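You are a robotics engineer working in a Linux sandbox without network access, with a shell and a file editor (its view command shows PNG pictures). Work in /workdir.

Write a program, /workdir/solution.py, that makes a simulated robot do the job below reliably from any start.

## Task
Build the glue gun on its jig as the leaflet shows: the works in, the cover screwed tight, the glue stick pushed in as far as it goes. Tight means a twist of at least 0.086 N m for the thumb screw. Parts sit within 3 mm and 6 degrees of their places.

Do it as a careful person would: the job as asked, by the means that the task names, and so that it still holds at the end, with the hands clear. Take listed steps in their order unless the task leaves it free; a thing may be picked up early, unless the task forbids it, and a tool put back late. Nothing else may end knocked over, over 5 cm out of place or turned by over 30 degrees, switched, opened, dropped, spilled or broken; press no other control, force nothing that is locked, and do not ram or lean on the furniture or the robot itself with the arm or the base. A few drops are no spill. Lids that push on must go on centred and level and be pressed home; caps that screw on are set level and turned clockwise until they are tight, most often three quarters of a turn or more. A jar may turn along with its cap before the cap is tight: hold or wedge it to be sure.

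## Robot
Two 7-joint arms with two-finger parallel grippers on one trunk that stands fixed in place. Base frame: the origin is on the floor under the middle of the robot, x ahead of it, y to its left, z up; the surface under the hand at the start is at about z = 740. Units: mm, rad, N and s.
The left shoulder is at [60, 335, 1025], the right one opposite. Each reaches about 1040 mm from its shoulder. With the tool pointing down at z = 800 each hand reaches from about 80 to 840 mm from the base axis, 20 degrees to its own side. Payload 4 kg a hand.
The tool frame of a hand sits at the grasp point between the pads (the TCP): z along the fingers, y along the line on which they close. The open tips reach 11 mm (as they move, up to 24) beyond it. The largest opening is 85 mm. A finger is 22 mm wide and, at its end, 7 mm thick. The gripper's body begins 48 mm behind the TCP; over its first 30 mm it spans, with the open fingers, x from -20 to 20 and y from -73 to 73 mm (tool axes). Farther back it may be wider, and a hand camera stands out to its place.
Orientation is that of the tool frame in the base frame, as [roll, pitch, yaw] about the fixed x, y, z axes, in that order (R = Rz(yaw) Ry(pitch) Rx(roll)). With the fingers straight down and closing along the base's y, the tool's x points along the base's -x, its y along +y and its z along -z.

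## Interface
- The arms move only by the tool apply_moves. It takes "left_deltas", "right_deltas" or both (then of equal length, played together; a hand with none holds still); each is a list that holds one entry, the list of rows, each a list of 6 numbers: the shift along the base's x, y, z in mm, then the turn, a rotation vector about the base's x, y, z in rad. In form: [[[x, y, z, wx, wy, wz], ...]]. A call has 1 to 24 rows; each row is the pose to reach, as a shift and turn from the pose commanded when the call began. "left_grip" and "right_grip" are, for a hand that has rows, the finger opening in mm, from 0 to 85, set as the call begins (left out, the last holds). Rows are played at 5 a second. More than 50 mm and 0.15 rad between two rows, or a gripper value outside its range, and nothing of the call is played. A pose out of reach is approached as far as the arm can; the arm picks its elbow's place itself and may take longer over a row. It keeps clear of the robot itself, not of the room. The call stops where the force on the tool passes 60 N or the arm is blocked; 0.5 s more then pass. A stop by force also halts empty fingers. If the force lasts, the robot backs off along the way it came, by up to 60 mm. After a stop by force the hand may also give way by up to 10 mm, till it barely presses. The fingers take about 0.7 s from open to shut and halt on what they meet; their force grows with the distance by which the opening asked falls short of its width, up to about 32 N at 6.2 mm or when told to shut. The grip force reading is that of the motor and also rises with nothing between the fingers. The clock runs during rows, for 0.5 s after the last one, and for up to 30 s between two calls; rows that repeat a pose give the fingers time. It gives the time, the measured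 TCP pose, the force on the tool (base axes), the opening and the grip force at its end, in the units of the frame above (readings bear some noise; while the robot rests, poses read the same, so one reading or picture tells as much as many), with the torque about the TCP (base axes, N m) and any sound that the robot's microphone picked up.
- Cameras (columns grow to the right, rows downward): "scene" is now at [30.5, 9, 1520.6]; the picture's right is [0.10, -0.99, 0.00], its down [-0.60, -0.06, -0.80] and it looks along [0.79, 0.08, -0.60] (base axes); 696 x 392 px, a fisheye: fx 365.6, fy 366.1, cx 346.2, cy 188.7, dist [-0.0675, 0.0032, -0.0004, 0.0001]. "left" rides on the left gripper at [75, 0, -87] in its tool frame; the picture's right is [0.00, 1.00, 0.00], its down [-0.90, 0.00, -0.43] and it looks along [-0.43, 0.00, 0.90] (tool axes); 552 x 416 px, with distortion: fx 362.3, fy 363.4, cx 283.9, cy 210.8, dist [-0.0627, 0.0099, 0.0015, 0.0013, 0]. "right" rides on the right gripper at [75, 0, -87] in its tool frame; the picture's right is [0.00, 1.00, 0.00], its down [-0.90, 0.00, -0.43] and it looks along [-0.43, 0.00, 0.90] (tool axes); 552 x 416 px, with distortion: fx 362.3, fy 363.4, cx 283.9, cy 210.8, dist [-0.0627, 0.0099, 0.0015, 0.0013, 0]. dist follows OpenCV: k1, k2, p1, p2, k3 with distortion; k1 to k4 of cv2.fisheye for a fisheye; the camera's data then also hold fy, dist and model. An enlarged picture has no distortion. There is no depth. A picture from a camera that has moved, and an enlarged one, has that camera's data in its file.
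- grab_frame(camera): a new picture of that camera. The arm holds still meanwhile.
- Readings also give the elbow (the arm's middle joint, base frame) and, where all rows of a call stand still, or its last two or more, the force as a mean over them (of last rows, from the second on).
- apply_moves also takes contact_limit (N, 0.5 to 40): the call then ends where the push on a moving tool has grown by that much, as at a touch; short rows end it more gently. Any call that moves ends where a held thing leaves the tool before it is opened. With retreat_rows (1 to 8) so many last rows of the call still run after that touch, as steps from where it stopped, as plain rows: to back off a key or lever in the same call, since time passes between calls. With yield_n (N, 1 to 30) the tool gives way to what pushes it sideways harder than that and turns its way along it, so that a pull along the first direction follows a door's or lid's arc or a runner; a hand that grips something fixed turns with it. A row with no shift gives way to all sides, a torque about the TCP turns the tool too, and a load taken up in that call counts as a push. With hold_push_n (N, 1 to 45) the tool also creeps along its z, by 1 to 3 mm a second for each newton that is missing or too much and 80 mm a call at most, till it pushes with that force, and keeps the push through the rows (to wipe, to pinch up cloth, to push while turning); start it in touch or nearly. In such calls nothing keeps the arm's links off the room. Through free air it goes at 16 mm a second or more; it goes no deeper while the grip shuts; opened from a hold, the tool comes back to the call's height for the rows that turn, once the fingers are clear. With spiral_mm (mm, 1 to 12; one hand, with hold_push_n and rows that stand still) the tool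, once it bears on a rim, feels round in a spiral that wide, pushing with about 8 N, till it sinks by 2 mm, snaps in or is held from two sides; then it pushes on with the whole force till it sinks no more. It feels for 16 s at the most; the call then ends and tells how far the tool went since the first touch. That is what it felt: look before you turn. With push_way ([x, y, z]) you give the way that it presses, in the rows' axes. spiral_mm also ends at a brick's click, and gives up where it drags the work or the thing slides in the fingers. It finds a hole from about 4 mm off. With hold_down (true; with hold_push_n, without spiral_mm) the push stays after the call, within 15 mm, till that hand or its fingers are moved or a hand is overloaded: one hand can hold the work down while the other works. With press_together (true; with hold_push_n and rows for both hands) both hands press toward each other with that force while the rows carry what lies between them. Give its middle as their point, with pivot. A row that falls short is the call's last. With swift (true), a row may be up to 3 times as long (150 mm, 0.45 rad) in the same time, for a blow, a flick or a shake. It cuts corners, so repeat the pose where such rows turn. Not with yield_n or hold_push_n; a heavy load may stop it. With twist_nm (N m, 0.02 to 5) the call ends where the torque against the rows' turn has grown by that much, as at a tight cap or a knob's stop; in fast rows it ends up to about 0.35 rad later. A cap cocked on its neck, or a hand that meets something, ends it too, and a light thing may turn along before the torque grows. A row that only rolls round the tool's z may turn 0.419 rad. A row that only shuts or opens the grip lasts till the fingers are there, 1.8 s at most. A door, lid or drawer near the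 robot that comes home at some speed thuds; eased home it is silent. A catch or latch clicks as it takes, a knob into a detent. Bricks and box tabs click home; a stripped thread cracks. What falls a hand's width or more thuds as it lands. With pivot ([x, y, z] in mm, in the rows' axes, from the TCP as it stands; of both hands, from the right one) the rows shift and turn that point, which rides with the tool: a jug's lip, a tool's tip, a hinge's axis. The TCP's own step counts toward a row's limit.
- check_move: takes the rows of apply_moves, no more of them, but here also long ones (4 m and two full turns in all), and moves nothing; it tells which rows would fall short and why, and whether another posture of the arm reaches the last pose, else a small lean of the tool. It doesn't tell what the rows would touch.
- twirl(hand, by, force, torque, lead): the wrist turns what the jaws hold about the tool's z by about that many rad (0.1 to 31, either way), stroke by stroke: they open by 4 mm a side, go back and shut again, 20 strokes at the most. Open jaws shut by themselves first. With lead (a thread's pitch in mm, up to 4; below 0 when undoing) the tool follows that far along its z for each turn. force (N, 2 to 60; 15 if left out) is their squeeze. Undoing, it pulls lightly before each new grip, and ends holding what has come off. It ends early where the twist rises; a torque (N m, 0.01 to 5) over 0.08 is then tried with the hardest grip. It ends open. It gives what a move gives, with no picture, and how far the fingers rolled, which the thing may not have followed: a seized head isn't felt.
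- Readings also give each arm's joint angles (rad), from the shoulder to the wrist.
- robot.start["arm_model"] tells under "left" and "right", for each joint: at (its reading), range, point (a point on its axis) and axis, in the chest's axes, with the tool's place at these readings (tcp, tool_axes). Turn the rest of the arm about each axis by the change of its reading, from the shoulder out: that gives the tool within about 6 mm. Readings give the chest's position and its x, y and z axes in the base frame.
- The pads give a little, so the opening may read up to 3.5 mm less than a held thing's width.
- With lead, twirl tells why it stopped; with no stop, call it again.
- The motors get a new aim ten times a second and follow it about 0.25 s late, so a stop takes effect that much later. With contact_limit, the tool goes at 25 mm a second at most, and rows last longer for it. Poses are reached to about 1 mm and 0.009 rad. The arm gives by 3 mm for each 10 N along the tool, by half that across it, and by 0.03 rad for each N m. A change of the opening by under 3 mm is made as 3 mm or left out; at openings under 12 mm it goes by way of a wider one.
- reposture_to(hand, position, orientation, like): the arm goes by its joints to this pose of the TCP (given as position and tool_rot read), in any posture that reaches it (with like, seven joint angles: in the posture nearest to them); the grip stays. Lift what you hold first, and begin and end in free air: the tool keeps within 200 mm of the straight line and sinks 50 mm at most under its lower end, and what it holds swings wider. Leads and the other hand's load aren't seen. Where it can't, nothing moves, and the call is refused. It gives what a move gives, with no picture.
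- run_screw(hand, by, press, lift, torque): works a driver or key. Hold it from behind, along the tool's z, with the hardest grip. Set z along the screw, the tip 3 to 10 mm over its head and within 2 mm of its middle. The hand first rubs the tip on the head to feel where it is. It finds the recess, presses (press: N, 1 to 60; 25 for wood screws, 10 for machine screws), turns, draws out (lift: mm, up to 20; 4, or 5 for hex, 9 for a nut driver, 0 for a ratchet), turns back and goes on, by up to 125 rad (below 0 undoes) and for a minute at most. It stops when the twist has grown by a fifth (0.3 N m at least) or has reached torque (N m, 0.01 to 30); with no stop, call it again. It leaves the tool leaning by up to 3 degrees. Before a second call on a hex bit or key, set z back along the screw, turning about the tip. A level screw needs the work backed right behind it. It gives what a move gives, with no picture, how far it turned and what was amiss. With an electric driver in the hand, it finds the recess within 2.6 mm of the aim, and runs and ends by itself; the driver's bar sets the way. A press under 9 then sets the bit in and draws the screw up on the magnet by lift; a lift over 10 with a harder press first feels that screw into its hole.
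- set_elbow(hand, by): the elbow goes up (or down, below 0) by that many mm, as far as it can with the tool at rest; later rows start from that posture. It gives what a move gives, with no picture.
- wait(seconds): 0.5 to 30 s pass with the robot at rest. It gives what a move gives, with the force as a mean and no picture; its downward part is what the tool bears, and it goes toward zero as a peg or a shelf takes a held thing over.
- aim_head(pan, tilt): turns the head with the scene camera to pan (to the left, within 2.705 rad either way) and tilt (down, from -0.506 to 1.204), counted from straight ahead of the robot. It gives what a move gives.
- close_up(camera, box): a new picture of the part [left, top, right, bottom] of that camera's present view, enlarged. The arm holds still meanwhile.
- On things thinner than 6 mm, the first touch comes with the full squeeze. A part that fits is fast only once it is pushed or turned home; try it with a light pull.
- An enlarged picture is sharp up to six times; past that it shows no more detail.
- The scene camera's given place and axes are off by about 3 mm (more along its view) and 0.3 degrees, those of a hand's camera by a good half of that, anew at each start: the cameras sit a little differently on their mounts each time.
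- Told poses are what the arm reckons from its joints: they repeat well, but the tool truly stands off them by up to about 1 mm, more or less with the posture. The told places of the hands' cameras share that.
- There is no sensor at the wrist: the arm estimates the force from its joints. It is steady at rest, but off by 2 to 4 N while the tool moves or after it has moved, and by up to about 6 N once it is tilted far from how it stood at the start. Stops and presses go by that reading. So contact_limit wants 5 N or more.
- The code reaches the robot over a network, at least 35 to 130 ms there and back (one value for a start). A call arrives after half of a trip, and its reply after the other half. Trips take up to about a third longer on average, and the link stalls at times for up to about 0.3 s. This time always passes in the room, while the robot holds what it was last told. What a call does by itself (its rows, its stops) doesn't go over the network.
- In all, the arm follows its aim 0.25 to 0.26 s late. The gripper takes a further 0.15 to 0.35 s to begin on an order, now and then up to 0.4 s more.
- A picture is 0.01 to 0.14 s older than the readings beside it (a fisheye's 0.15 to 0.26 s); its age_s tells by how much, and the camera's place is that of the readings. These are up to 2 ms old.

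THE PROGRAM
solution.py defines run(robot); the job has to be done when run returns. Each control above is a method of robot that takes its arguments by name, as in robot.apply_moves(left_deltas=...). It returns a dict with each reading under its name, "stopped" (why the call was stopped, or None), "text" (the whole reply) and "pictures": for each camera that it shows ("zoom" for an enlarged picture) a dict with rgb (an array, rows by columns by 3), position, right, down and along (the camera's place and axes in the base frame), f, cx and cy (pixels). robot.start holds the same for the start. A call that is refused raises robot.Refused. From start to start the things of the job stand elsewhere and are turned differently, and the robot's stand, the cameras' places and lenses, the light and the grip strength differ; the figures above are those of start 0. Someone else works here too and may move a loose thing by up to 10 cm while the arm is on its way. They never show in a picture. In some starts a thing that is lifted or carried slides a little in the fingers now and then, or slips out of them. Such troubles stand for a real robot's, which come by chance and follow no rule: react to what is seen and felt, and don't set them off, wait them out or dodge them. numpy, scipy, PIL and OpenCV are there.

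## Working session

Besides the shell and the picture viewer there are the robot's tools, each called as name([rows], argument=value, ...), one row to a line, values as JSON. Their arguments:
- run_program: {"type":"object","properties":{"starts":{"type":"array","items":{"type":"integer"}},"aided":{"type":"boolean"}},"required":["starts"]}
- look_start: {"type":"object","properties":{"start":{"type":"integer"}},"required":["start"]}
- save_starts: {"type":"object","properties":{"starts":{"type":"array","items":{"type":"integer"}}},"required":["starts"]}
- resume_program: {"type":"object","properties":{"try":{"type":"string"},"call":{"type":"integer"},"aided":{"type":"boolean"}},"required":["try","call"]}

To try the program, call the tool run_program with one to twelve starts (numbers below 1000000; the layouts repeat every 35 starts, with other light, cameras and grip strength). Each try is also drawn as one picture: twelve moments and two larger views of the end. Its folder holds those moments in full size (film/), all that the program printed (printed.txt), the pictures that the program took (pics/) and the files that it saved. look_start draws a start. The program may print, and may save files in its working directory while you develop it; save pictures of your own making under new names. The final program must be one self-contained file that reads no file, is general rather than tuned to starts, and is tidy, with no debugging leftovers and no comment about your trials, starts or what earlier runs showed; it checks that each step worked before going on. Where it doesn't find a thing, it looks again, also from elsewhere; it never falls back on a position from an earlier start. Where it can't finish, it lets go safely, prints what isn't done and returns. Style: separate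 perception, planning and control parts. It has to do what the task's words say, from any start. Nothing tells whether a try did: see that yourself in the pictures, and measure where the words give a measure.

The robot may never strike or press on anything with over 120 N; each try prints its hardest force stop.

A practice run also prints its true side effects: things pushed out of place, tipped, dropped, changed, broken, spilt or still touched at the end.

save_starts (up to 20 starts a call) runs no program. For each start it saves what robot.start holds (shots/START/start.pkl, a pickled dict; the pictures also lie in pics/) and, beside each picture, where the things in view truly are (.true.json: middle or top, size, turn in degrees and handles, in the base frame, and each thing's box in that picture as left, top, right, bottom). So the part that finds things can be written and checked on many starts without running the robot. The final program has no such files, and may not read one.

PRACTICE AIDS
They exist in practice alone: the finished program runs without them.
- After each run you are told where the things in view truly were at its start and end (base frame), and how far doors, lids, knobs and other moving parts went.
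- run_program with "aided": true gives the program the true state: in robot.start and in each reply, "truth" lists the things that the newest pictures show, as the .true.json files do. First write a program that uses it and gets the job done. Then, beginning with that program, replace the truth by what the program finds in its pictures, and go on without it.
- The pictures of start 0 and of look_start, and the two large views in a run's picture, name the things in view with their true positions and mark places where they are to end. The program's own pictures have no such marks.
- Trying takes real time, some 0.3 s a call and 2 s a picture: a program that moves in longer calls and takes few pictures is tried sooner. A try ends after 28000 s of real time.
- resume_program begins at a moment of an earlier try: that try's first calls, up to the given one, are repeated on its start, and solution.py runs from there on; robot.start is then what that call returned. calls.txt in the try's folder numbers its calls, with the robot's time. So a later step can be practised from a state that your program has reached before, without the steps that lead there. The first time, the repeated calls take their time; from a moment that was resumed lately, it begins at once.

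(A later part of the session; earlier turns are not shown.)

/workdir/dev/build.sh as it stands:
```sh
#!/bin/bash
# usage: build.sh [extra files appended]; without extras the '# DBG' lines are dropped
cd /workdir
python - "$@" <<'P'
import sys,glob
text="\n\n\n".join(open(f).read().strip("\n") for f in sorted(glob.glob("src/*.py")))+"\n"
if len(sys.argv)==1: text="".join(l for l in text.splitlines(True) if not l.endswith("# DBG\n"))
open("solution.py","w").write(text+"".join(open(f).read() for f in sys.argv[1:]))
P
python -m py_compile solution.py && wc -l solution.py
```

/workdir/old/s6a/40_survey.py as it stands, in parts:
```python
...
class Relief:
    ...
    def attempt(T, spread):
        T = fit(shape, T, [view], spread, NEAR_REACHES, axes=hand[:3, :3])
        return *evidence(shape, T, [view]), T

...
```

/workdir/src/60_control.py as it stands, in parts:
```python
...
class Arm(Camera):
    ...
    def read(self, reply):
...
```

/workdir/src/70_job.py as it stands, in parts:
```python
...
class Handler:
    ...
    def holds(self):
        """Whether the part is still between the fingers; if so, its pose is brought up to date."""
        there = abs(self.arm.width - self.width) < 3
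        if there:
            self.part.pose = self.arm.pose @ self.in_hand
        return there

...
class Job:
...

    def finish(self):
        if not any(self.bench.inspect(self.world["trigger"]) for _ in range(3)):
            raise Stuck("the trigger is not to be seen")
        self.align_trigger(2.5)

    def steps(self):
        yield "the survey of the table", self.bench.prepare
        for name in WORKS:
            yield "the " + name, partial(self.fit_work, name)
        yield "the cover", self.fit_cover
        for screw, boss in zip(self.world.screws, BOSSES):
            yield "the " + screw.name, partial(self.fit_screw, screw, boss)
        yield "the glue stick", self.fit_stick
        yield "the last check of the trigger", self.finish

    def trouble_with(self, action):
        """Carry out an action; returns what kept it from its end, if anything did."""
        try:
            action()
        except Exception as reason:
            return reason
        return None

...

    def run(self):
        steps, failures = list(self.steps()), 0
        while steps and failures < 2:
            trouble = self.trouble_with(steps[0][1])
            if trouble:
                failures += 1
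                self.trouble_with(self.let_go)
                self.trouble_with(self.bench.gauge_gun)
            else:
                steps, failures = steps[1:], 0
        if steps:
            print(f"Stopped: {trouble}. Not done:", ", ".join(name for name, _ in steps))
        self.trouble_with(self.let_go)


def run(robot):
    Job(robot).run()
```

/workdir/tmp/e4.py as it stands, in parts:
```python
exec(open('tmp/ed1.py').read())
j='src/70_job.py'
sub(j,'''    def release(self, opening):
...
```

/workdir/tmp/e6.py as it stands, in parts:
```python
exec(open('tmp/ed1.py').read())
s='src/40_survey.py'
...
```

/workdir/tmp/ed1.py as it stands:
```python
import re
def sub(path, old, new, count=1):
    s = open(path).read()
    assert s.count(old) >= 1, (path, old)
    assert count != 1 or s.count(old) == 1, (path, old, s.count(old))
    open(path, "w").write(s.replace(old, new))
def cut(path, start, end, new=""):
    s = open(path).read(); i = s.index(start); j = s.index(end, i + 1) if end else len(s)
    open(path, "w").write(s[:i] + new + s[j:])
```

```bash
cd /workdir && cat > tmp/e7.py <<'E'
exec(open('tmp/ed1.py').read())
j='src/70_job.py'
sub(j,'''        yield "the last check of the trigger", self.finish
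''','')
sub(j,'''    def finish(self):
''','''    def check_trigger(self):
        """Look at the trigger once more, as work on the gun can swing it on its pin."""
''')
cut(j,'''    def run(self):
        steps, failures''','''

def run(robot)''','''    def attempt(self, step):
        """Do a step, a second time after trouble; returns the trouble if that lasts."""
        for _ in range(2):
            trouble = self.trouble_with(step)
            if not trouble:
                break
            self.trouble_with(self.let_go)
            self.trouble_with(self.bench.gauge_gun)
        return trouble

    def run(self):
        steps = list(self.steps())
        for done, (_, step) in enumerate(steps):
            trouble = self.attempt(step)
            if trouble:
                print(f"Stopped: {trouble}. Not done:", ", ".join(name for name, _ in steps[done:]))
                break
        trouble = self.world["cover"].placed and self.attempt(self.check_trigger)
        if trouble:
            print(f"Stopped: {trouble}. Not done: the last check of the trigger")
        self.trouble_with(self.let_go)
''')
E
python tmp/e7.py; tail -30 src/70_job.py; for s in 159 194 229; do grep -A5 -E "plan trigger \(right 56" runs/058_start$s/log.txt | cut -c1-150; done
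```

```text
    def let_go(self):
        if self.hands.part:
            self.hands.lay_down()
        self.bench.park(*self.bench.arms.values())

    def attempt(self, step):
        """Do a step, a second time after trouble; returns the trouble if that lasts."""
        for _ in range(2):
            trouble = self.trouble_with(step)
            if not trouble:
                break
            self.trouble_with(self.let_go)
            self.trouble_with(self.bench.gauge_gun)
        return trouble

    def run(self):
        steps = list(self.steps())
        for done, (_, step) in enumerate(steps):
            trouble = self.attempt(step)
            if trouble:
                print(f"Stopped: {trouble}. Not done:", ", ".join(name for name, _ in steps[done:]))
                break
        trouble = self.world["cover"].placed and self.attempt(self.check_trigger)
        if trouble:
            print(f"Stopped: {trouble}. Not done: the last check of the trigger")
        self.trouble_with(self.let_go)


def run(robot):
    Job(robot).run()
 538 c253  plan trigger (right 56.60 stage 21.40 10 45) 22.2s
 583 c259  pick ((0.55 52.17) (0.77 0.56)) width 56.40 
 592 c262   held ((0.64 71.02) (0.66 72.35)) [-0.2 -0.5  0.2 -0.2  0.7 -1.2] n44
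 596 c264   lower -0.12 xy [ 0.2 -0.2  0.1 -0.   0.1] F [ 0.9 -2.4  4.3]
 608 c271   measure trigger ok (0.55 0.63 True) at [454.1  -1.5 747.7] moved [ 3.9 -1.4 -4.7] up (-0.02 0.05 1.00) (n45 n46)
 608 c271  plan trigger (right 12.40 final 2.35 2 0) 0.4s
 638 c308  plan trigger (right 56.60 stage 21.40 10 45) 20.4s
 683 c314  pick ((0.58 60.36) (0.77 0.64)) width 56.40 
 692 c316    ! apply_moves stopped in row 18 (right hand): the held thing left the tool; the commanded pose is now the measured one ()
 692 c316   TRAVEL SHORT right [ 0.1 -0.1 -0.3  0.1  0.1  0. ] goal [458.1  -6.1 793.7] [599.7 125.9  71.4  14.3] roll 121.12
 692 c316  LAY DOWN 32.90
 703 c322   measure trigger NOTFOUND (0.27 0.22 True) at [450.   -0.1 752.5] moved [0. 0. 0.] up (0.57 0.06 0.82) (n48 n49)
 645 c312  plan trigger (right 56.60 stage 21.40 10 45) 20.4s
 691 c318  pick ((0.52 47.56) (0.64 0.61)) width 56.50 
 700 c321   held ((0.71 77.05) (0.72 79.47)) [-0.7 -0.   0.1 -0.4  0.5 -1.1] n48
 704 c323   lower -0.01 xy [-0.2  0.4 -0.  -0.3  0. ] F [-1.3  0.9  0.7]
 716 c330   measure trigger ok (0.59 0.77 True) at [458.5  -5.  748.1] moved [ 8.6 -5.4 -4.3] up (-0.02 0.05 1.00) (n49 n50)
 716 c330  plan trigger (right 12.40 final 2.35 2 0) 0.4s
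```

```bash
cd /workdir && dev/build.sh dev/dbg.py && awk 'length>100' src/*.py | wc -l && grep -n "finish" src/*.py dev/dbg.py; python -m pyflakes solution.py 2>&1 | head -5
```

```text
2813 solution.py
0
python3.13: No module named pyflakes
```

run_program(starts=[143,146,149,150,151,152,153,154,155,157,158,161])

```text
start 143: the program ran to its end; ended at 1881 s after 895 calls; force stops 0; side effects: none; picture: runs/059_start143/film.png
truly, at the start (base frame, mm): heater middle [720.0, 127.0, 758.0], turned -123.0 degrees; red stick sleeve middle [563.0, 197.0, 758.0], turned 15.0 degrees; white feed carriage middle [621.0, 149.0, 758.0], turned 59.0 degrees; black stick guide middle [650.0, 105.0, 758.0], turned -90.0 degrees; glue gun trigger middle [576.0, 110.0, 756.0], turned -90.0 degrees; power switch middle [665.0, 269.0, 746.0], turned 14.0 degrees; pilot light module middle [722.0, 193.0, 761.0], turned 16.0 degrees; battery cell middle [469.0, 137.0, 749.0], turned -92.0 degrees; charging module middle [524.0, 198.0, 757.0], turned -57.0 degrees; glue gun cover middle [616.0, -328.0, 755.0], turned -90.0 degrees; long glue stick middle [749.0, -325.0, 763.0], turned -90.0 degrees; thumb screw middle [543.0, -250.0, 761.0], turned -90.0 degrees; thumb screw middle [543.0, -295.0, 761.0], turned -90.0 degrees; thumb screw middle [479.0, -366.0, 748.0], turned 142.0 degrees; right gun parts board middle [638.0, -325.0, 752.0], turned -90.0 degrees; glue gun housing middle [623.0, -77.0, 765.0], turned -90.0 degrees
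truly, at the end (base frame, mm): heater middle [689.0, 0.0, 767.0], turned -90.0 degrees; red stick sleeve middle [690.0, -49.0, 767.0], turned -90.0 degrees; white feed carriage middle [690.0, -81.0, 767.0], turned 92.0 degrees; black stick guide middle [690.0, -130.0, 767.0], turned -90.0 degrees; glue gun trigger middle [637.0, -78.0, 765.0], turned -92.0 degrees; power switch middle [666.0, -124.0, 771.0], turned -90.0 degrees; pilot light module middle [669.0, -100.0, 770.0], turned 0.0 degrees; battery cell middle [617.0, -127.0, 766.0], turned -79.0 degrees; charging module middle [568.0, -136.0, 766.0], turned -79.0 degrees; glue gun cover middle [622.0, -76.0, 774.0], turned -90.0 degrees; long glue stick middle [689.0, -109.0, 767.0], turned -91.0 degrees; thumb screw middle [703.0, -105.0, 779.0], turned 110.0 degrees; thumb screw middle [668.0, -51.0, 779.0], turned 92.0 degrees; denim shorts middle [597.0, 514.0, 773.0], its own corners (two of the hem, then the upper outer ends) [[587.0, 468.0, 741.0], [717.0, 477.0, 741.0], [715.0, 582.0, 746.0], [567.0, 607.0, 742.0]], the middle of its top edge [673.0, 534.0, 741.0], 18% lying open; right gun parts board middle [638.0, -325.0, 752.0], turned -90.0 degrees; left gun parts board middle [628.0, 160.0, 748.0], turned -90.0 degrees
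t 1881 calls 895 real 3109 cpu 457 MB 422

start 146: the program ran to its end; ended at 1617 s after 765 calls; force stops 0; side effects: none; picture: runs/059_start146/film.png
truly, at the start (base frame, mm): heater middle [753.0, 282.0, 758.0], turned -90.0 degrees; red stick sleeve middle [641.0, 361.0, 758.0], turned -4.0 degrees; white feed carriage middle [702.0, 325.0, 758.0], turned 71.0 degrees; black stick guide middle [711.0, 253.0, 758.0], turned -26.0 degrees; glue gun trigger middle [511.0, 240.0, 748.0], turned 92.0 degrees; power switch middle [747.0, 389.0, 762.0], turned 112.0 degrees; pilot light module middle [774.0, 371.0, 761.0], turned -89.0 degrees; battery cell middle [623.0, 311.0, 757.0], turned -90.0 degrees; charging module middle [671.0, 369.0, 757.0], turned -98.0 degrees; glue gun cover middle [666.0, -178.0, 755.0], turned -90.0 degrees; long glue stick middle [799.0, -175.0, 763.0], turned -90.0 degrees; thumb screw middle [741.0, -65.0, 748.0], turned -43.0 degrees; thumb screw middle [593.0, -145.0, 761.0], turned -90.0 degrees; thumb screw middle [504.0, -222.0, 748.0], turned -67.0 degrees; right gun parts board middle [688.0, -175.0, 752.0], turned -90.0 degrees; glue gun housing middle [673.0, 73.0, 765.0], turned -90.0 degrees
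truly, at the end (base frame, mm): heater middle [740.0, 151.0, 767.0], turned -89.0 degrees; red stick sleeve middle [740.0, 101.0, 767.0], turned -89.0 degrees; white feed carriage middle [741.0, 70.0, 767.0], turned -89.0 degrees; black stick guide middle [741.0, 20.0, 767.0], turned -89.0 degrees; glue gun trigger middle [687.0, 72.0, 765.0], turned -89.0 degrees; power switch middle [717.0, 27.0, 771.0], turned 90.0 degrees; pilot light module middle [720.0, 50.0, 770.0], turned -179.0 degrees; battery cell middle [667.0, 23.0, 766.0], turned 101.0 degrees; charging module middle [619.0, 14.0, 766.0], turned 102.0 degrees; glue gun cover middle [674.0, 74.0, 774.0], turned -89.0 degrees; long glue stick middle [741.0, 41.0, 766.0], turned -89.0 degrees; thumb screw middle [754.0, 46.0, 779.0], turned 113.0 degrees; thumb screw middle [718.0, 100.0, 779.0], turned -98.0 degrees; left gun parts board middle [678.0, 310.0, 748.0], turned -90.0 degrees; denim shorts middle [647.0, 664.0, 773.0], its own corners (two of the hem, then the upper outer ends) [[636.0, 619.0, 741.0], [767.0, 627.0, 741.0], [765.0, 732.0, 746.0], [617.0, 757.0, 742.0]], the middle of its top edge [723.0, 684.0, 741.0], 18% lying open
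t 1616 calls 765 real 2781 cpu 287 MB 358

start 149: the program ran to its end; ended at 1683 s after 794 calls; force stops 0; side effects: none; picture: runs/059_start149/film.png
truly, at the start (base frame, mm): heater middle [715.0, 143.0, 758.0], turned 106.0 degrees; red stick sleeve middle [765.0, 230.0, 749.0], turned 78.0 degrees; white feed carriage middle [701.0, 82.0, 758.0], turned 65.0 degrees; black stick guide middle [629.0, 174.0, 758.0], turned -78.0 degrees; glue gun trigger middle [561.0, 87.0, 756.0], turned 10.0 degrees; power switch middle [696.0, 239.0, 762.0], turned 128.0 degrees; pilot light module middle [700.0, 210.0, 761.0], turned -90.0 degrees; battery cell middle [485.0, 103.0, 749.0], turned -54.0 degrees; charging module middle [533.0, 258.0, 745.0], turned -4.0 degrees; glue gun cover middle [616.0, -328.0, 755.0], turned -90.0 degrees; long glue stick middle [749.0, -325.0, 763.0], turned -90.0 degrees; thumb screw middle [561.0, -209.0, 748.0], turned 67.0 degrees; thumb screw middle [696.0, -214.0, 748.0], turned -152.0 degrees; thumb screw middle [483.0, -375.0, 748.0], turned 28.0 degrees; left gun parts board middle [628.0, 160.0, 748.0], turned -90.0 degrees; right gun parts board middle [638.0, -325.0, 752.0], turned -90.0 degrees
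truly, at the end (base frame, mm): heater middle [690.0, 1.0, 767.0], turned -89.0 degrees; red stick sleeve middle [690.0, -49.0, 767.0], turned -89.0 degrees; white feed carriage middle [690.0, -80.0, 767.0], turned 91.0 degrees; black stick guide middle [690.0, -130.0, 767.0], turned -90.0 degrees; glue gun trigger middle [638.0, -78.0, 765.0], turned -88.0 degrees; power switch middle [667.0, -124.0, 771.0], turned 91.0 degrees; pilot light module middle [670.0, -100.0, 770.0], turned -179.0 degrees; battery cell middle [617.0, -127.0, 766.0], turned -79.0 degrees; charging module middle [570.0, -137.0, 766.0], turned -79.0 degrees; glue gun cover middle [624.0, -77.0, 774.0], turned -90.0 degrees; thumb screw middle [704.0, -104.0, 779.0], turned 89.0 degrees; thumb screw middle [668.0, -50.0, 779.0], turned 103.0 degrees; denim shorts middle [597.0, 514.0, 773.0], its own corners (two of the hem, then the upper outer ends) [[587.0, 468.0, 741.0], [717.0, 477.0, 741.0], [715.0, 582.0, 746.0], [567.0, 607.0, 742.0]], the middle of its top edge [673.0, 534.0, 741.0], 18% lying open; right gun parts board middle [638.0, -325.0, 752.0], turned -90.0 degrees; left gun parts board middle [628.0, 160.0, 748.0], turned -90.0 degrees
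t 1683 calls 794 real 2806 cpu 338 MB 359

start 150: the program ran to its end; ended at 1764 s after 790 calls; force stops 0; side effects: none; picture: runs/059_start150/film.png
truly, at the start (base frame, mm): heater middle [754.0, 194.0, 758.0], turned -144.0 degrees; red stick sleeve middle [768.0, 361.0, 749.0], turned 166.0 degrees; white feed carriage middle [767.0, 279.0, 758.0], turned 172.0 degrees; black stick guide middle [646.0, 192.0, 758.0], turned 20.0 degrees; glue gun trigger middle [594.0, 192.0, 756.0], turned -4.0 degrees; power switch middle [627.0, 394.0, 754.0], turned 116.0 degrees; pilot light module middle [702.0, 315.0, 761.0], turned -159.0 degrees; battery cell middle [623.0, 261.0, 757.0], turned -90.0 degrees; charging module middle [625.0, 309.0, 757.0], turned 167.0 degrees; glue gun cover middle [666.0, -228.0, 755.0], turned -90.0 degrees; long glue stick middle [799.0, -225.0, 763.0], turned -90.0 degrees; thumb screw middle [702.0, -118.0, 748.0], turned -24.0 degrees; thumb screw middle [593.0, -195.0, 761.0], turned -90.0 degrees; thumb screw middle [503.0, -237.0, 748.0], turned 62.0 degrees; left gun parts board middle [678.0, 260.0, 748.0], turned -90.0 degrees; glue gun jig middle [678.0, 30.0, 750.0], turned -90.0 degrees
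truly, at the end (base frame, mm): heater middle [740.0, 101.0, 767.0], turned -89.0 degrees; red stick sleeve middle [740.0, 51.0, 767.0], turned -89.0 degrees; white feed carriage middle [740.0, 20.0, 767.0], turned 91.0 degrees; black stick guide middle [741.0, -30.0, 767.0], turned 90.0 degrees; glue gun trigger middle [687.0, 22.0, 765.0], turned -90.0 degrees; power switch middle [717.0, -24.0, 771.0], turned -90.0 degrees; pilot light module middle [720.0, 0.0, 770.0], turned 91.0 degrees; battery cell middle [667.0, -27.0, 766.0], turned 101.0 degrees; charging module middle [619.0, -36.0, 766.0], turned -78.0 degrees; glue gun cover middle [674.0, 24.0, 774.0], turned -90.0 degrees; long glue stick middle [741.0, -9.0, 767.0], turned -90.0 degrees; thumb screw middle [754.0, -4.0, 779.0], turned 77.0 degrees; thumb screw middle [718.0, 50.0, 779.0], turned 125.0 degrees; denim shorts middle [647.0, 614.0, 773.0], its own corners (two of the hem, then the upper outer ends) [[637.0, 569.0, 741.0], [767.0, 577.0, 741.0], [765.0, 682.0, 746.0], [617.0, 707.0, 742.0]], the middle of its top edge [723.0, 634.0, 741.0], 18% lying open
t 1763 calls 790 real 2914 cpu 278 MB 348

start 151: the program ran to its end; ended at 1580 s after 717 calls; force stops 0; side effects: none; picture: runs/059_start151/film.png
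truly, at the start (base frame, mm): heater middle [734.0, 235.0, 758.0], turned -116.0 degrees; red stick sleeve middle [730.0, 317.0, 758.0], turned -5.0 degrees; white feed carriage middle [652.0, 283.0, 758.0], turned 9.0 degrees; black stick guide middle [637.0, 191.0, 758.0], turned -135.0 degrees; glue gun trigger middle [469.0, 122.0, 748.0], turned -31.0 degrees; power switch middle [490.0, 294.0, 746.0], turned 91.0 degrees; pilot light module middle [591.0, 358.0, 745.0], turned -26.0 degrees; battery cell middle [573.0, 261.0, 757.0], turned -90.0 degrees; charging module middle [585.0, 310.0, 757.0], turned -152.0 degrees; glue gun cover middle [611.0, -229.0, 755.0], turned -87.0 degrees; long glue stick middle [743.0, -218.0, 763.0], turned -87.0 degrees; thumb screw middle [533.0, -155.0, 761.0], turned -87.0 degrees; thumb screw middle [649.0, -112.0, 748.0], turned -16.0 degrees; thumb screw middle [539.0, -245.0, 761.0], turned -87.0 degrees; left gun parts board middle [628.0, 260.0, 748.0], turned -90.0 degrees; glue gun jig middle [628.0, 30.0, 750.0], turned -90.0 degrees
truly, at the end (base frame, mm): heater middle [689.0, 101.0, 767.0], turned -89.0 degrees; red stick sleeve middle [690.0, 51.0, 767.0], turned -89.0 degrees; white feed carriage middle [690.0, 19.0, 767.0], turned 91.0 degrees; black stick guide middle [691.0, -30.0, 767.0], turned 90.0 degrees; glue gun trigger middle [638.0, 21.0, 765.0], turned -88.0 degrees; power switch middle [666.0, -23.0, 771.0], turned -89.0 degrees; pilot light module middle [669.0, 0.0, 770.0], turned 91.0 degrees; battery cell middle [617.0, -27.0, 766.0], turned 101.0 degrees; charging module middle [570.0, -36.0, 766.0], turned 101.0 degrees; glue gun cover middle [623.0, 24.0, 774.0], turned -89.0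 degrees; thumb screw middle [668.0, 50.0, 779.0], turned 49.0 degrees; thumb screw middle [704.0, -4.0, 779.0], turned -147.0 degrees; denim shorts middle [597.0, 614.0, 773.0], its own corners (two of the hem, then the upper outer ends) [[587.0, 568.0, 741.0], [717.0, 577.0, 741.0], [715.0, 682.0, 746.0], [567.0, 707.0, 742.0]], the middle of its top edge [673.0, 634.0, 741.0], 18% lying open; right gun parts board middle [631.0, -224.0, 752.0], turned -87.0 degrees; left gun parts board middle [628.0, 260.0, 748.0], turned -90.0 degrees; yellow backdrop cloth middle [632.0, -607.0, 767.0], its own corners [[569.0, -503.0, 741.0], [634.0, -563.0, 741.0], [693.0, -661.0, 769.0], [672.0, -554.0, 757.0]], 18% lying open
t 1579 calls 717 real 2649 cpu 276 MB 362

start 152: the program ran to its end; ended at 1988 s after 884 calls; force stops 0; side effects: none; picture: runs/059_start152/film.png
truly, at the start (base frame, mm): heater middle [748.0, 262.0, 758.0], turned -110.0 degrees; red stick sleeve middle [646.0, 299.0, 758.0], turned 129.0 degrees; white feed carriage middle [742.0, 183.0, 758.0], turned 166.0 degrees; black stick guide middle [684.0, 160.0, 751.0], turned 12.0 degrees; glue gun trigger middle [601.0, 186.0, 756.0], turned -64.0 degrees; power switch middle [699.0, 370.0, 746.0], turned 173.0 degrees; pilot light module middle [816.0, 262.0, 745.0], turned 85.0 degrees; battery cell middle [522.0, 217.0, 749.0], turned 171.0 degrees; charging module middle [637.0, 353.0, 745.0], turned 27.0 degrees; glue gun cover middle [676.0, -232.0, 755.0], turned -91.0 degrees; long glue stick middle [809.0, -230.0, 763.0], turned -91.0 degrees; thumb screw middle [748.0, -93.0, 748.0], turned -88.0 degrees; thumb screw middle [623.0, -108.0, 748.0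], turned 27.0 degrees; thumb screw middle [517.0, -266.0, 748.0], turned 4.0 degrees; right gun parts board middle [698.0, -228.0, 752.0], turned -91.0 degrees; glue gun housing middle [673.0, 23.0, 765.0], turned -90.0 degrees
truly, at the end (base frame, mm): heater middle [740.0, 101.0, 767.0], turned -89.0 degrees; red stick sleeve middle [740.0, 51.0, 767.0], turned -89.0 degrees; white feed carriage middle [741.0, 20.0, 767.0], turned 91.0 degrees; black stick guide middle [740.0, -30.0, 767.0], turned 90.0 degrees; glue gun trigger middle [687.0, 22.0, 765.0], turned -89.0 degrees; power switch middle [716.0, -24.0, 771.0], turned 91.0 degrees; pilot light module middle [720.0, 0.0, 770.0], turned 91.0 degrees; battery cell middle [667.0, -27.0, 766.0], turned 101.0 degrees; charging module middle [619.0, -36.0, 766.0], turned 101.0 degrees; glue gun cover middle [674.0, 23.0, 774.0], turned -90.0 degrees; long glue stick middle [740.0, -9.0, 767.0], turned -91.0 degrees; thumb screw middle [599.0, -40.0, 779.0], turned 11.0 degrees; thumb screw middle [754.0, -4.0, 779.0], turned -160.0 degrees; thumb screw middle [718.0, 50.0, 779.0], turned 63.0 degrees; denim shorts middle [647.0, 614.0, 773.0], its own corners (two of the hem, then the upper outer ends) [[637.0, 569.0, 741.0], [767.0, 577.0, 741.0], [765.0, 682.0, 746.0], [617.0, 707.0, 742.0]], the middle of its top edge [723.0, 634.0, 741.0], 18% lying open
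t 1988 calls 884 real 3204 cpu 369 MB 346

start 153: the program ran to its end; ended at 2119 s after 1015 calls; force stops 0; side effects: none; picture: runs/059_start153/film.png
truly, at the start (base frame, mm): heater middle [683.0, 193.0, 758.0], turned -95.0 degrees; red stick sleeve middle [710.0, 253.0, 758.0], turned 56.0 degrees; white feed carriage middle [633.0, 221.0, 758.0], turned -95.0 degrees; black stick guide middle [642.0, 120.0, 749.0], turned -169.0 degrees; glue gun trigger middle [555.0, 183.0, 756.0], turned -95.0 degrees; power switch middle [527.0, 279.0, 762.0], turned -19.0 degrees; pilot light module middle [676.0, 289.0, 761.0], turned 64.0 degrees; battery cell middle [491.0, 131.0, 749.0], turned -127.0 degrees; charging module middle [618.0, 260.0, 757.0], turned -87.0 degrees; glue gun cover middle [617.0, -281.0, 755.0], turned -88.0 degrees; long glue stick middle [750.0, -273.0, 763.0], turned -88.0 degrees; thumb screw middle [542.0, -205.0, 761.0], turned -88.0 degrees; thumb screw middle [615.0, -165.0, 748.0], turned -163.0 degrees; thumb screw middle [474.0, -315.0, 748.0], turned -58.0 degrees; right gun parts board middle [639.0, -277.0, 752.0], turned -88.0 degrees; glue gun housing middle [623.0, -28.0, 765.0], turned -90.0 degrees
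truly, at the end (base frame, mm): heater middle [690.0, 50.0, 767.0], turned -90.0 degrees; red stick sleeve middle [690.0, 0.0, 767.0], turned 91.0 degrees; white feed carriage middle [690.0, -31.0, 767.0], turned -90.0 degrees; black stick guide middle [690.0, -81.0, 767.0], turned -90.0 degrees; glue gun trigger middle [637.0, -27.0, 765.0], turned -92.0 degrees; power switch middle [666.0, -74.0, 771.0], turned 90.0 degrees; pilot light module middle [669.0, -50.0, 770.0], turned 90.0 degrees; battery cell middle [617.0, -78.0, 766.0], turned -79.0 degrees; charging module middle [569.0, -87.0, 766.0], turned 101.0 degrees; glue gun cover middle [623.0, -27.0, 774.0], turned -90.0 degrees; long glue stick middle [690.0, -60.0, 767.0], turned -91.0 degrees; thumb screw middle [704.0, -55.0, 779.0], turned 8.0 degrees; thumb screw middle [668.0, -1.0, 779.0], turned 21.0 degrees; denim shorts middle [597.0, 564.0, 773.0], its own corners (two of the hem, then the upper outer ends) [[587.0, 518.0, 741.0], [717.0, 527.0, 741.0], [715.0, 632.0, 746.0], [567.0, 657.0, 742.0]], the middle of its top edge [673.0, 584.0, 741.0], 18% lying open; left gun parts board middle [611.0, 228.0, 748.0], turned -95.0 degrees; right gun parts board middle [640.0, -282.0, 752.0], turned -88.0 degrees
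t 2119 calls 1015 real 3354 cpu 483 MB 421

start 154: the program ran to its end; ended at 1887 s after 893 calls; force stops 0; side effects: none; picture: runs/059_start154/film.png
truly, at the start (base frame, mm): heater middle [771.0, 230.0, 758.0], turned 114.0 degrees; red stick sleeve middle [697.0, 329.0, 758.0], turned 39.0 degrees; white feed carriage middle [653.0, 196.0, 758.0], turned 70.0 degrees; black stick guide middle [700.0, 205.0, 758.0], turned -90.0 degrees; glue gun trigger middle [520.0, 96.0, 748.0], turned 28.0 degrees; power switch middle [763.0, 318.0, 762.0], turned 154.0 degrees; pilot light module middle [715.0, 295.0, 761.0], turned 48.0 degrees; battery cell middle [540.0, 246.0, 749.0], turned -163.0 degrees; charging module middle [632.0, 338.0, 757.0], turned 116.0 degrees; glue gun cover middle [666.0, -228.0, 755.0], turned -90.0 degrees; long glue stick middle [799.0, -225.0, 763.0], turned -90.0 degrees; thumb screw middle [593.0, -150.0, 761.0], turned -90.0 degrees; thumb screw middle [648.0, -125.0, 750.0], turned 16.0 degrees; thumb screw middle [522.0, -227.0, 748.0], turned -2.0 degrees; left gun parts board middle [678.0, 260.0, 748.0], turned -90.0 degrees; right gun parts board middle [688.0, -225.0, 752.0], turned -90.0 degrees
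truly, at the end (base frame, mm): heater middle [740.0, 101.0, 767.0], turned -89.0 degrees; red stick sleeve middle [740.0, 51.0, 767.0], turned 90.0 degrees; white feed carriage middle [740.0, 20.0, 767.0], turned 91.0 degrees; black stick guide middle [740.0, -30.0, 767.0], turned -90.0 degrees; glue gun trigger middle [688.0, 21.0, 765.0], turned -88.0 degrees; power switch middle [717.0, -23.0, 771.0], turned 91.0 degrees; pilot light module middle [720.0, 0.0, 770.0], turned 92.0 degrees; battery cell middle [667.0, -27.0, 766.0], turned 101.0 degrees; charging module middle [620.0, -36.0, 766.0], turned -79.0 degrees; glue gun cover middle [673.0, 23.0, 774.0], turned -89.0 degrees; thumb screw middle [754.0, -4.0, 779.0], turned -162.0 degrees; thumb screw middle [718.0, 50.0, 779.0], turned 80.0 degrees; denim shorts middle [647.0, 614.0, 773.0], its own corners (two of the hem, then the upper outer ends) [[637.0, 569.0, 741.0], [767.0, 577.0, 741.0], [765.0, 682.0, 746.0], [617.0, 707.0, 742.0]], the middle of its top edge [723.0, 634.0, 741.0], 18% lying open
t 1887 calls 893 real 3041 cpu 341 MB 407

start 155: the program ran to its end; ended at 1936 s after 900 calls; force stops 0; side effects: none; picture: runs/059_start155/film.png
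truly, at the start (base frame, mm): heater middle [733.0, 188.0, 758.0], turned -138.0 degrees; red stick sleeve middle [629.0, 208.0, 758.0], turned -22.0 degrees; white feed carriage middle [721.0, 60.0, 748.0], turned 56.0 degrees; black stick guide middle [650.0, 105.0, 758.0], turned -90.0 degrees; glue gun trigger middle [515.0, 127.0, 754.0], turned -58.0 degrees; power switch middle [523.0, 228.0, 762.0], turned 101.0 degrees; pilot light module middle [574.0, 213.0, 761.0], turned -120.0 degrees; battery cell middle [466.0, 58.0, 749.0], turned -121.0 degrees; charging module middle [675.0, 256.0, 750.0], turned 101.0 degrees; glue gun cover middle [616.0, -329.0, 755.0], turned -90.0 degrees; long glue stick middle [749.0, -325.0, 763.0], turned -90.0 degrees; thumb screw middle [585.0, -214.0, 751.0], turned -95.0 degrees; thumb screw middle [704.0, -202.0, 751.0], turned 49.0 degrees; thumb screw middle [472.0, -342.0, 748.0], turned 83.0 degrees; left gun parts board middle [628.0, 160.0, 748.0], turned -90.0 degrees; glue gun housing middle [623.0, -78.0, 765.0], turned -90.0 degrees
truly, at the end (base frame, mm): heater middle [689.0, 0.0, 767.0], turned -89.0 degrees; red stick sleeve middle [690.0, -49.0, 767.0], turned -90.0 degrees; black stick guide middle [690.0, -130.0, 767.0], turned -90.0 degrees; glue gun trigger middle [637.0, -77.0, 765.0], turned -92.0 degrees; power switch middle [666.0, -124.0, 771.0], turned -89.0 degrees; pilot light module middle [669.0, -100.0, 770.0], turned -179.0 degrees; battery cell middle [617.0, -128.0, 766.0], turned 101.0 degrees; charging module middle [568.0, -136.0, 766.0], turned -79.0 degrees; glue gun cover middle [623.0, -76.0, 774.0], turned -89.0 degrees; thumb screw middle [704.0, -104.0, 779.0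], turned -68.0 degrees; thumb screw middle [668.0, -51.0, 779.0], turned 96.0 degrees; denim shorts middle [597.0, 514.0, 773.0], its own corners (two of the hem, then the upper outer ends) [[587.0, 468.0, 741.0], [717.0, 477.0, 741.0], [715.0, 582.0, 746.0], [567.0, 607.0, 742.0]], the middle of its top edge [673.0, 534.0, 741.0], 18% lying open; right gun parts board middle [638.0, -325.0, 752.0], turned -90.0 degrees; left gun parts board middle [628.0, 160.0, 748.0], turned -90.0 degrees
t 1935 calls 900 real 3162 cpu 459 MB 411

start 157: the program ran to its end; ended at 1906 s after 929 calls; force stops 0; side effects: none; picture: runs/059_start157/film.png
truly, at the start (base frame, mm): heater middle [739.0, 137.0, 758.0], turned 160.0 degrees; red stick sleeve middle [497.0, 251.0, 749.0], turned -90.0 degrees; white feed carriage middle [642.0, 173.0, 758.0], turned -173.0 degrees; black stick guide middle [664.0, 117.0, 750.0], turned -169.0 degrees; glue gun trigger middle [568.0, 148.0, 756.0], turned 137.0 degrees; power switch middle [756.0, 298.0, 746.0], turned 127.0 degrees; pilot light module middle [606.0, 315.0, 745.0], turned 24.0 degrees; battery cell middle [573.0, 211.0, 757.0], turned -90.0 degrees; charging module middle [671.0, 243.0, 757.0], turned 155.0 degrees; glue gun cover middle [616.0, -278.0, 755.0], turned -90.0 degrees; long glue stick middle [750.0, -275.0, 763.0], turned -90.0 degrees; thumb screw middle [543.0, -200.0, 761.0], turned -90.0 degrees; thumb screw middle [558.0, -160.0, 748.0], turned -165.0 degrees; thumb screw middle [458.0, -385.0, 748.0], turned -153.0 degrees; right gun parts board middle [638.0, -275.0, 752.0], turned -90.0 degrees; glue gun housing middle [623.0, -27.0, 765.0], turned -90.0 degrees
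truly, at the end (base frame, mm): heater middle [689.0, 51.0, 767.0], turned -89.0 degrees; red stick sleeve middle [690.0, 1.0, 767.0], turned -89.0 degrees; white feed carriage middle [690.0, -30.0, 767.0], turned -89.0 degrees; black stick guide middle [690.0, -80.0, 767.0], turned -89.0 degrees; glue gun trigger middle [637.0, -28.0, 765.0], turned -89.0 degrees; power switch middle [666.0, -73.0, 771.0], turned 90.0 degrees; pilot light module middle [669.0, -50.0, 770.0], turned 1.0 degrees; battery cell middle [617.0, -77.0, 766.0], turned 101.0 degrees; charging module middle [569.0, -86.0, 766.0], turned -79.0 degrees; glue gun cover middle [623.0, -27.0, 774.0], turned -89.0 degrees; long glue stick middle [690.0, -59.0, 767.0], turned -90.0 degrees; thumb screw middle [668.0, 0.0, 779.0], turned 96.0 degrees; thumb screw middle [704.0, -54.0, 779.0], turned -61.0 degrees; denim shorts middle [597.0, 564.0, 773.0], its own corners (two of the hem, then the upper outer ends) [[587.0, 518.0, 741.0], [717.0, 527.0, 741.0], [715.0, 632.0, 746.0], [567.0, 657.0, 742.0]], the middle of its top edge [673.0, 584.0, 741.0], 18% lying open; right gun parts board middle [638.0, -275.0, 752.0], turned -90.0 degrees; left gun parts board middle [628.0, 210.0, 748.0], turned -90.0 degrees
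t 1905 calls 929 real 3135 cpu 434 MB 423

start 158: the program ran to its end; ended at 1684 s after 802 calls; force stops 0; side effects: none; picture: runs/059_start158/film.png
truly, at the start (base frame, mm): heater middle [707.0, 182.0, 758.0], turned -86.0 degrees; red stick sleeve middle [668.0, 262.0, 758.0], turned 85.0 degrees; white feed carriage middle [631.0, 221.0, 758.0], turned -30.0 degrees; black stick guide middle [656.0, 152.0, 758.0], turned -86.0 degrees; glue gun trigger middle [552.0, 159.0, 756.0], turned 128.0 degrees; power switch middle [769.0, 199.0, 746.0], turned 92.0 degrees; pilot light module middle [610.0, 282.0, 761.0], turned 89.0 degrees; battery cell middle [466.0, 154.0, 749.0], turned -59.0 degrees; charging module middle [523.0, 268.0, 757.0], turned 89.0 degrees; glue gun cover middle [616.0, -278.0, 755.0], turned -90.0 degrees; long glue stick middle [749.0, -275.0, 763.0], turned -90.0 degrees; thumb screw middle [543.0, -200.0, 761.0], turned -90.0 degrees; thumb screw middle [598.0, -149.0, 748.0], turned 29.0 degrees; thumb screw middle [472.0, -318.0, 748.0], turned 109.0 degrees; right gun parts board middle [638.0, -275.0, 752.0], turned -90.0 degrees; glue gun housing middle [623.0, -27.0, 765.0], turned -90.0 degrees
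truly, at the end (base frame, mm): heater middle [690.0, 51.0, 767.0], turned -89.0 degrees; red stick sleeve middle [690.0, 1.0, 767.0], turned 90.0 degrees; white feed carriage middle [690.0, -30.0, 767.0], turned 91.0 degrees; black stick guide middle [690.0, -80.0, 767.0], turned -90.0 degrees; glue gun trigger middle [637.0, -28.0, 765.0], turned -90.0 degrees; power switch middle [667.0, -74.0, 771.0], turned -90.0 degrees; pilot light module middle [670.0, -50.0, 770.0], turned 90.0 degrees; battery cell middle [617.0, -77.0, 766.0], turned -79.0 degrees; charging module middle [570.0, -86.0, 766.0], turned -79.0 degrees; glue gun cover middle [623.0, -26.0, 774.0], turned -89.0 degrees; thumb screw middle [704.0, -54.0, 779.0], turned 87.0 degrees; thumb screw middle [668.0, 0.0, 779.0], turned 97.0 degrees; denim shorts middle [597.0, 564.0, 773.0], its own corners (two of the hem, then the upper outer ends) [[587.0, 518.0, 741.0], [717.0, 527.0, 741.0], [715.0, 632.0, 746.0], [567.0, 657.0, 742.0]], the middle of its top edge [673.0, 584.0, 741.0], 18% lying open; right gun parts board middle [638.0, -275.0, 752.0], turned -90.0 degrees; left gun parts board middle [630.0, 205.0, 748.0], turned -86.0 degrees; yellow backdrop cloth middle [632.0, -657.0, 767.0], its own corners [[569.0, -553.0, 741.0], [634.0, -613.0, 741.0], [693.0, -711.0, 769.0], [672.0, -604.0, 757.0]], 18% lying open
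t 1683 calls 802 real 2820 cpu 349 MB 420

start 161: the program ran to its end; ended at 1672 s after 781 calls; force stops 0; side effects: none; picture: runs/059_start161/film.png
truly, at the start (base frame, mm): heater middle [753.0, 232.0, 758.0], turned -90.0 degrees; red stick sleeve middle [669.0, 362.0, 749.0], turned 112.0 degrees; white feed carriage middle [682.0, 257.0, 758.0], turned 92.0 degrees; black stick guide middle [720.0, 227.0, 758.0], turned 97.0 degrees; glue gun trigger middle [613.0, 189.0, 756.0], turned 8.0 degrees; power switch middle [720.0, 367.0, 746.0], turned 35.0 degrees; pilot light module middle [643.0, 298.0, 761.0], turned -28.0 degrees; battery cell middle [476.0, 211.0, 749.0], turned -148.0 degrees; charging module middle [761.0, 306.0, 757.0], turned -107.0 degrees; glue gun cover middle [666.0, -228.0, 755.0], turned -90.0 degrees; long glue stick middle [799.0, -225.0, 763.0], turned -90.0 degrees; thumb screw middle [587.0, -107.0, 748.0], turned -78.0 degrees; thumb screw middle [593.0, -195.0, 761.0], turned -90.0 degrees; thumb screw middle [533.0, -247.0, 748.0], turned 43.0 degrees; right gun parts board middle [688.0, -225.0, 752.0], turned -90.0 degrees; left gun parts board middle [678.0, 260.0, 748.0], turned -90.0 degrees
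truly, at the end (base frame, mm): heater middle [740.0, 101.0, 767.0], turned -89.0 degrees; red stick sleeve middle [739.0, 51.0, 767.0], turned 91.0 degrees; white feed carriage middle [740.0, 20.0, 767.0], turned 91.0 degrees; black stick guide middle [740.0, -30.0, 767.0], turned 91.0 degrees; glue gun trigger middle [688.0, 21.0, 765.0], turned -88.0 degrees; power switch middle [717.0, -23.0, 771.0], turned -90.0 degrees; pilot light module middle [720.0, 0.0, 770.0], turned 91.0 degrees; battery cell middle [667.0, -27.0, 766.0], turned 101.0 degrees; charging module middle [619.0, -36.0, 766.0], turned -79.0 degrees; glue gun cover middle [673.0, 24.0, 774.0], turned -89.0 degrees; long glue stick middle [740.0, -9.0, 767.0], turned -89.0 degrees; thumb screw middle [599.0, -40.0, 779.0], turned -155.0 degrees; thumb screw middle [754.0, -4.0, 779.0], turned -50.0 degrees; thumb screw middle [718.0, 50.0, 779.0], turned 148.0 degrees; denim shorts middle [647.0, 614.0, 773.0], its own corners (two of the hem, then the upper outer ends) [[637.0, 569.0, 741.0], [767.0, 577.0, 741.0], [765.0, 682.0, 746.0], [617.0, 707.0, 742.0]], the middle of its top edge [723.0, 634.0, 741.0], 18% lying open
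t 1672 calls 781 real 2865 cpu 283 MB 353
```

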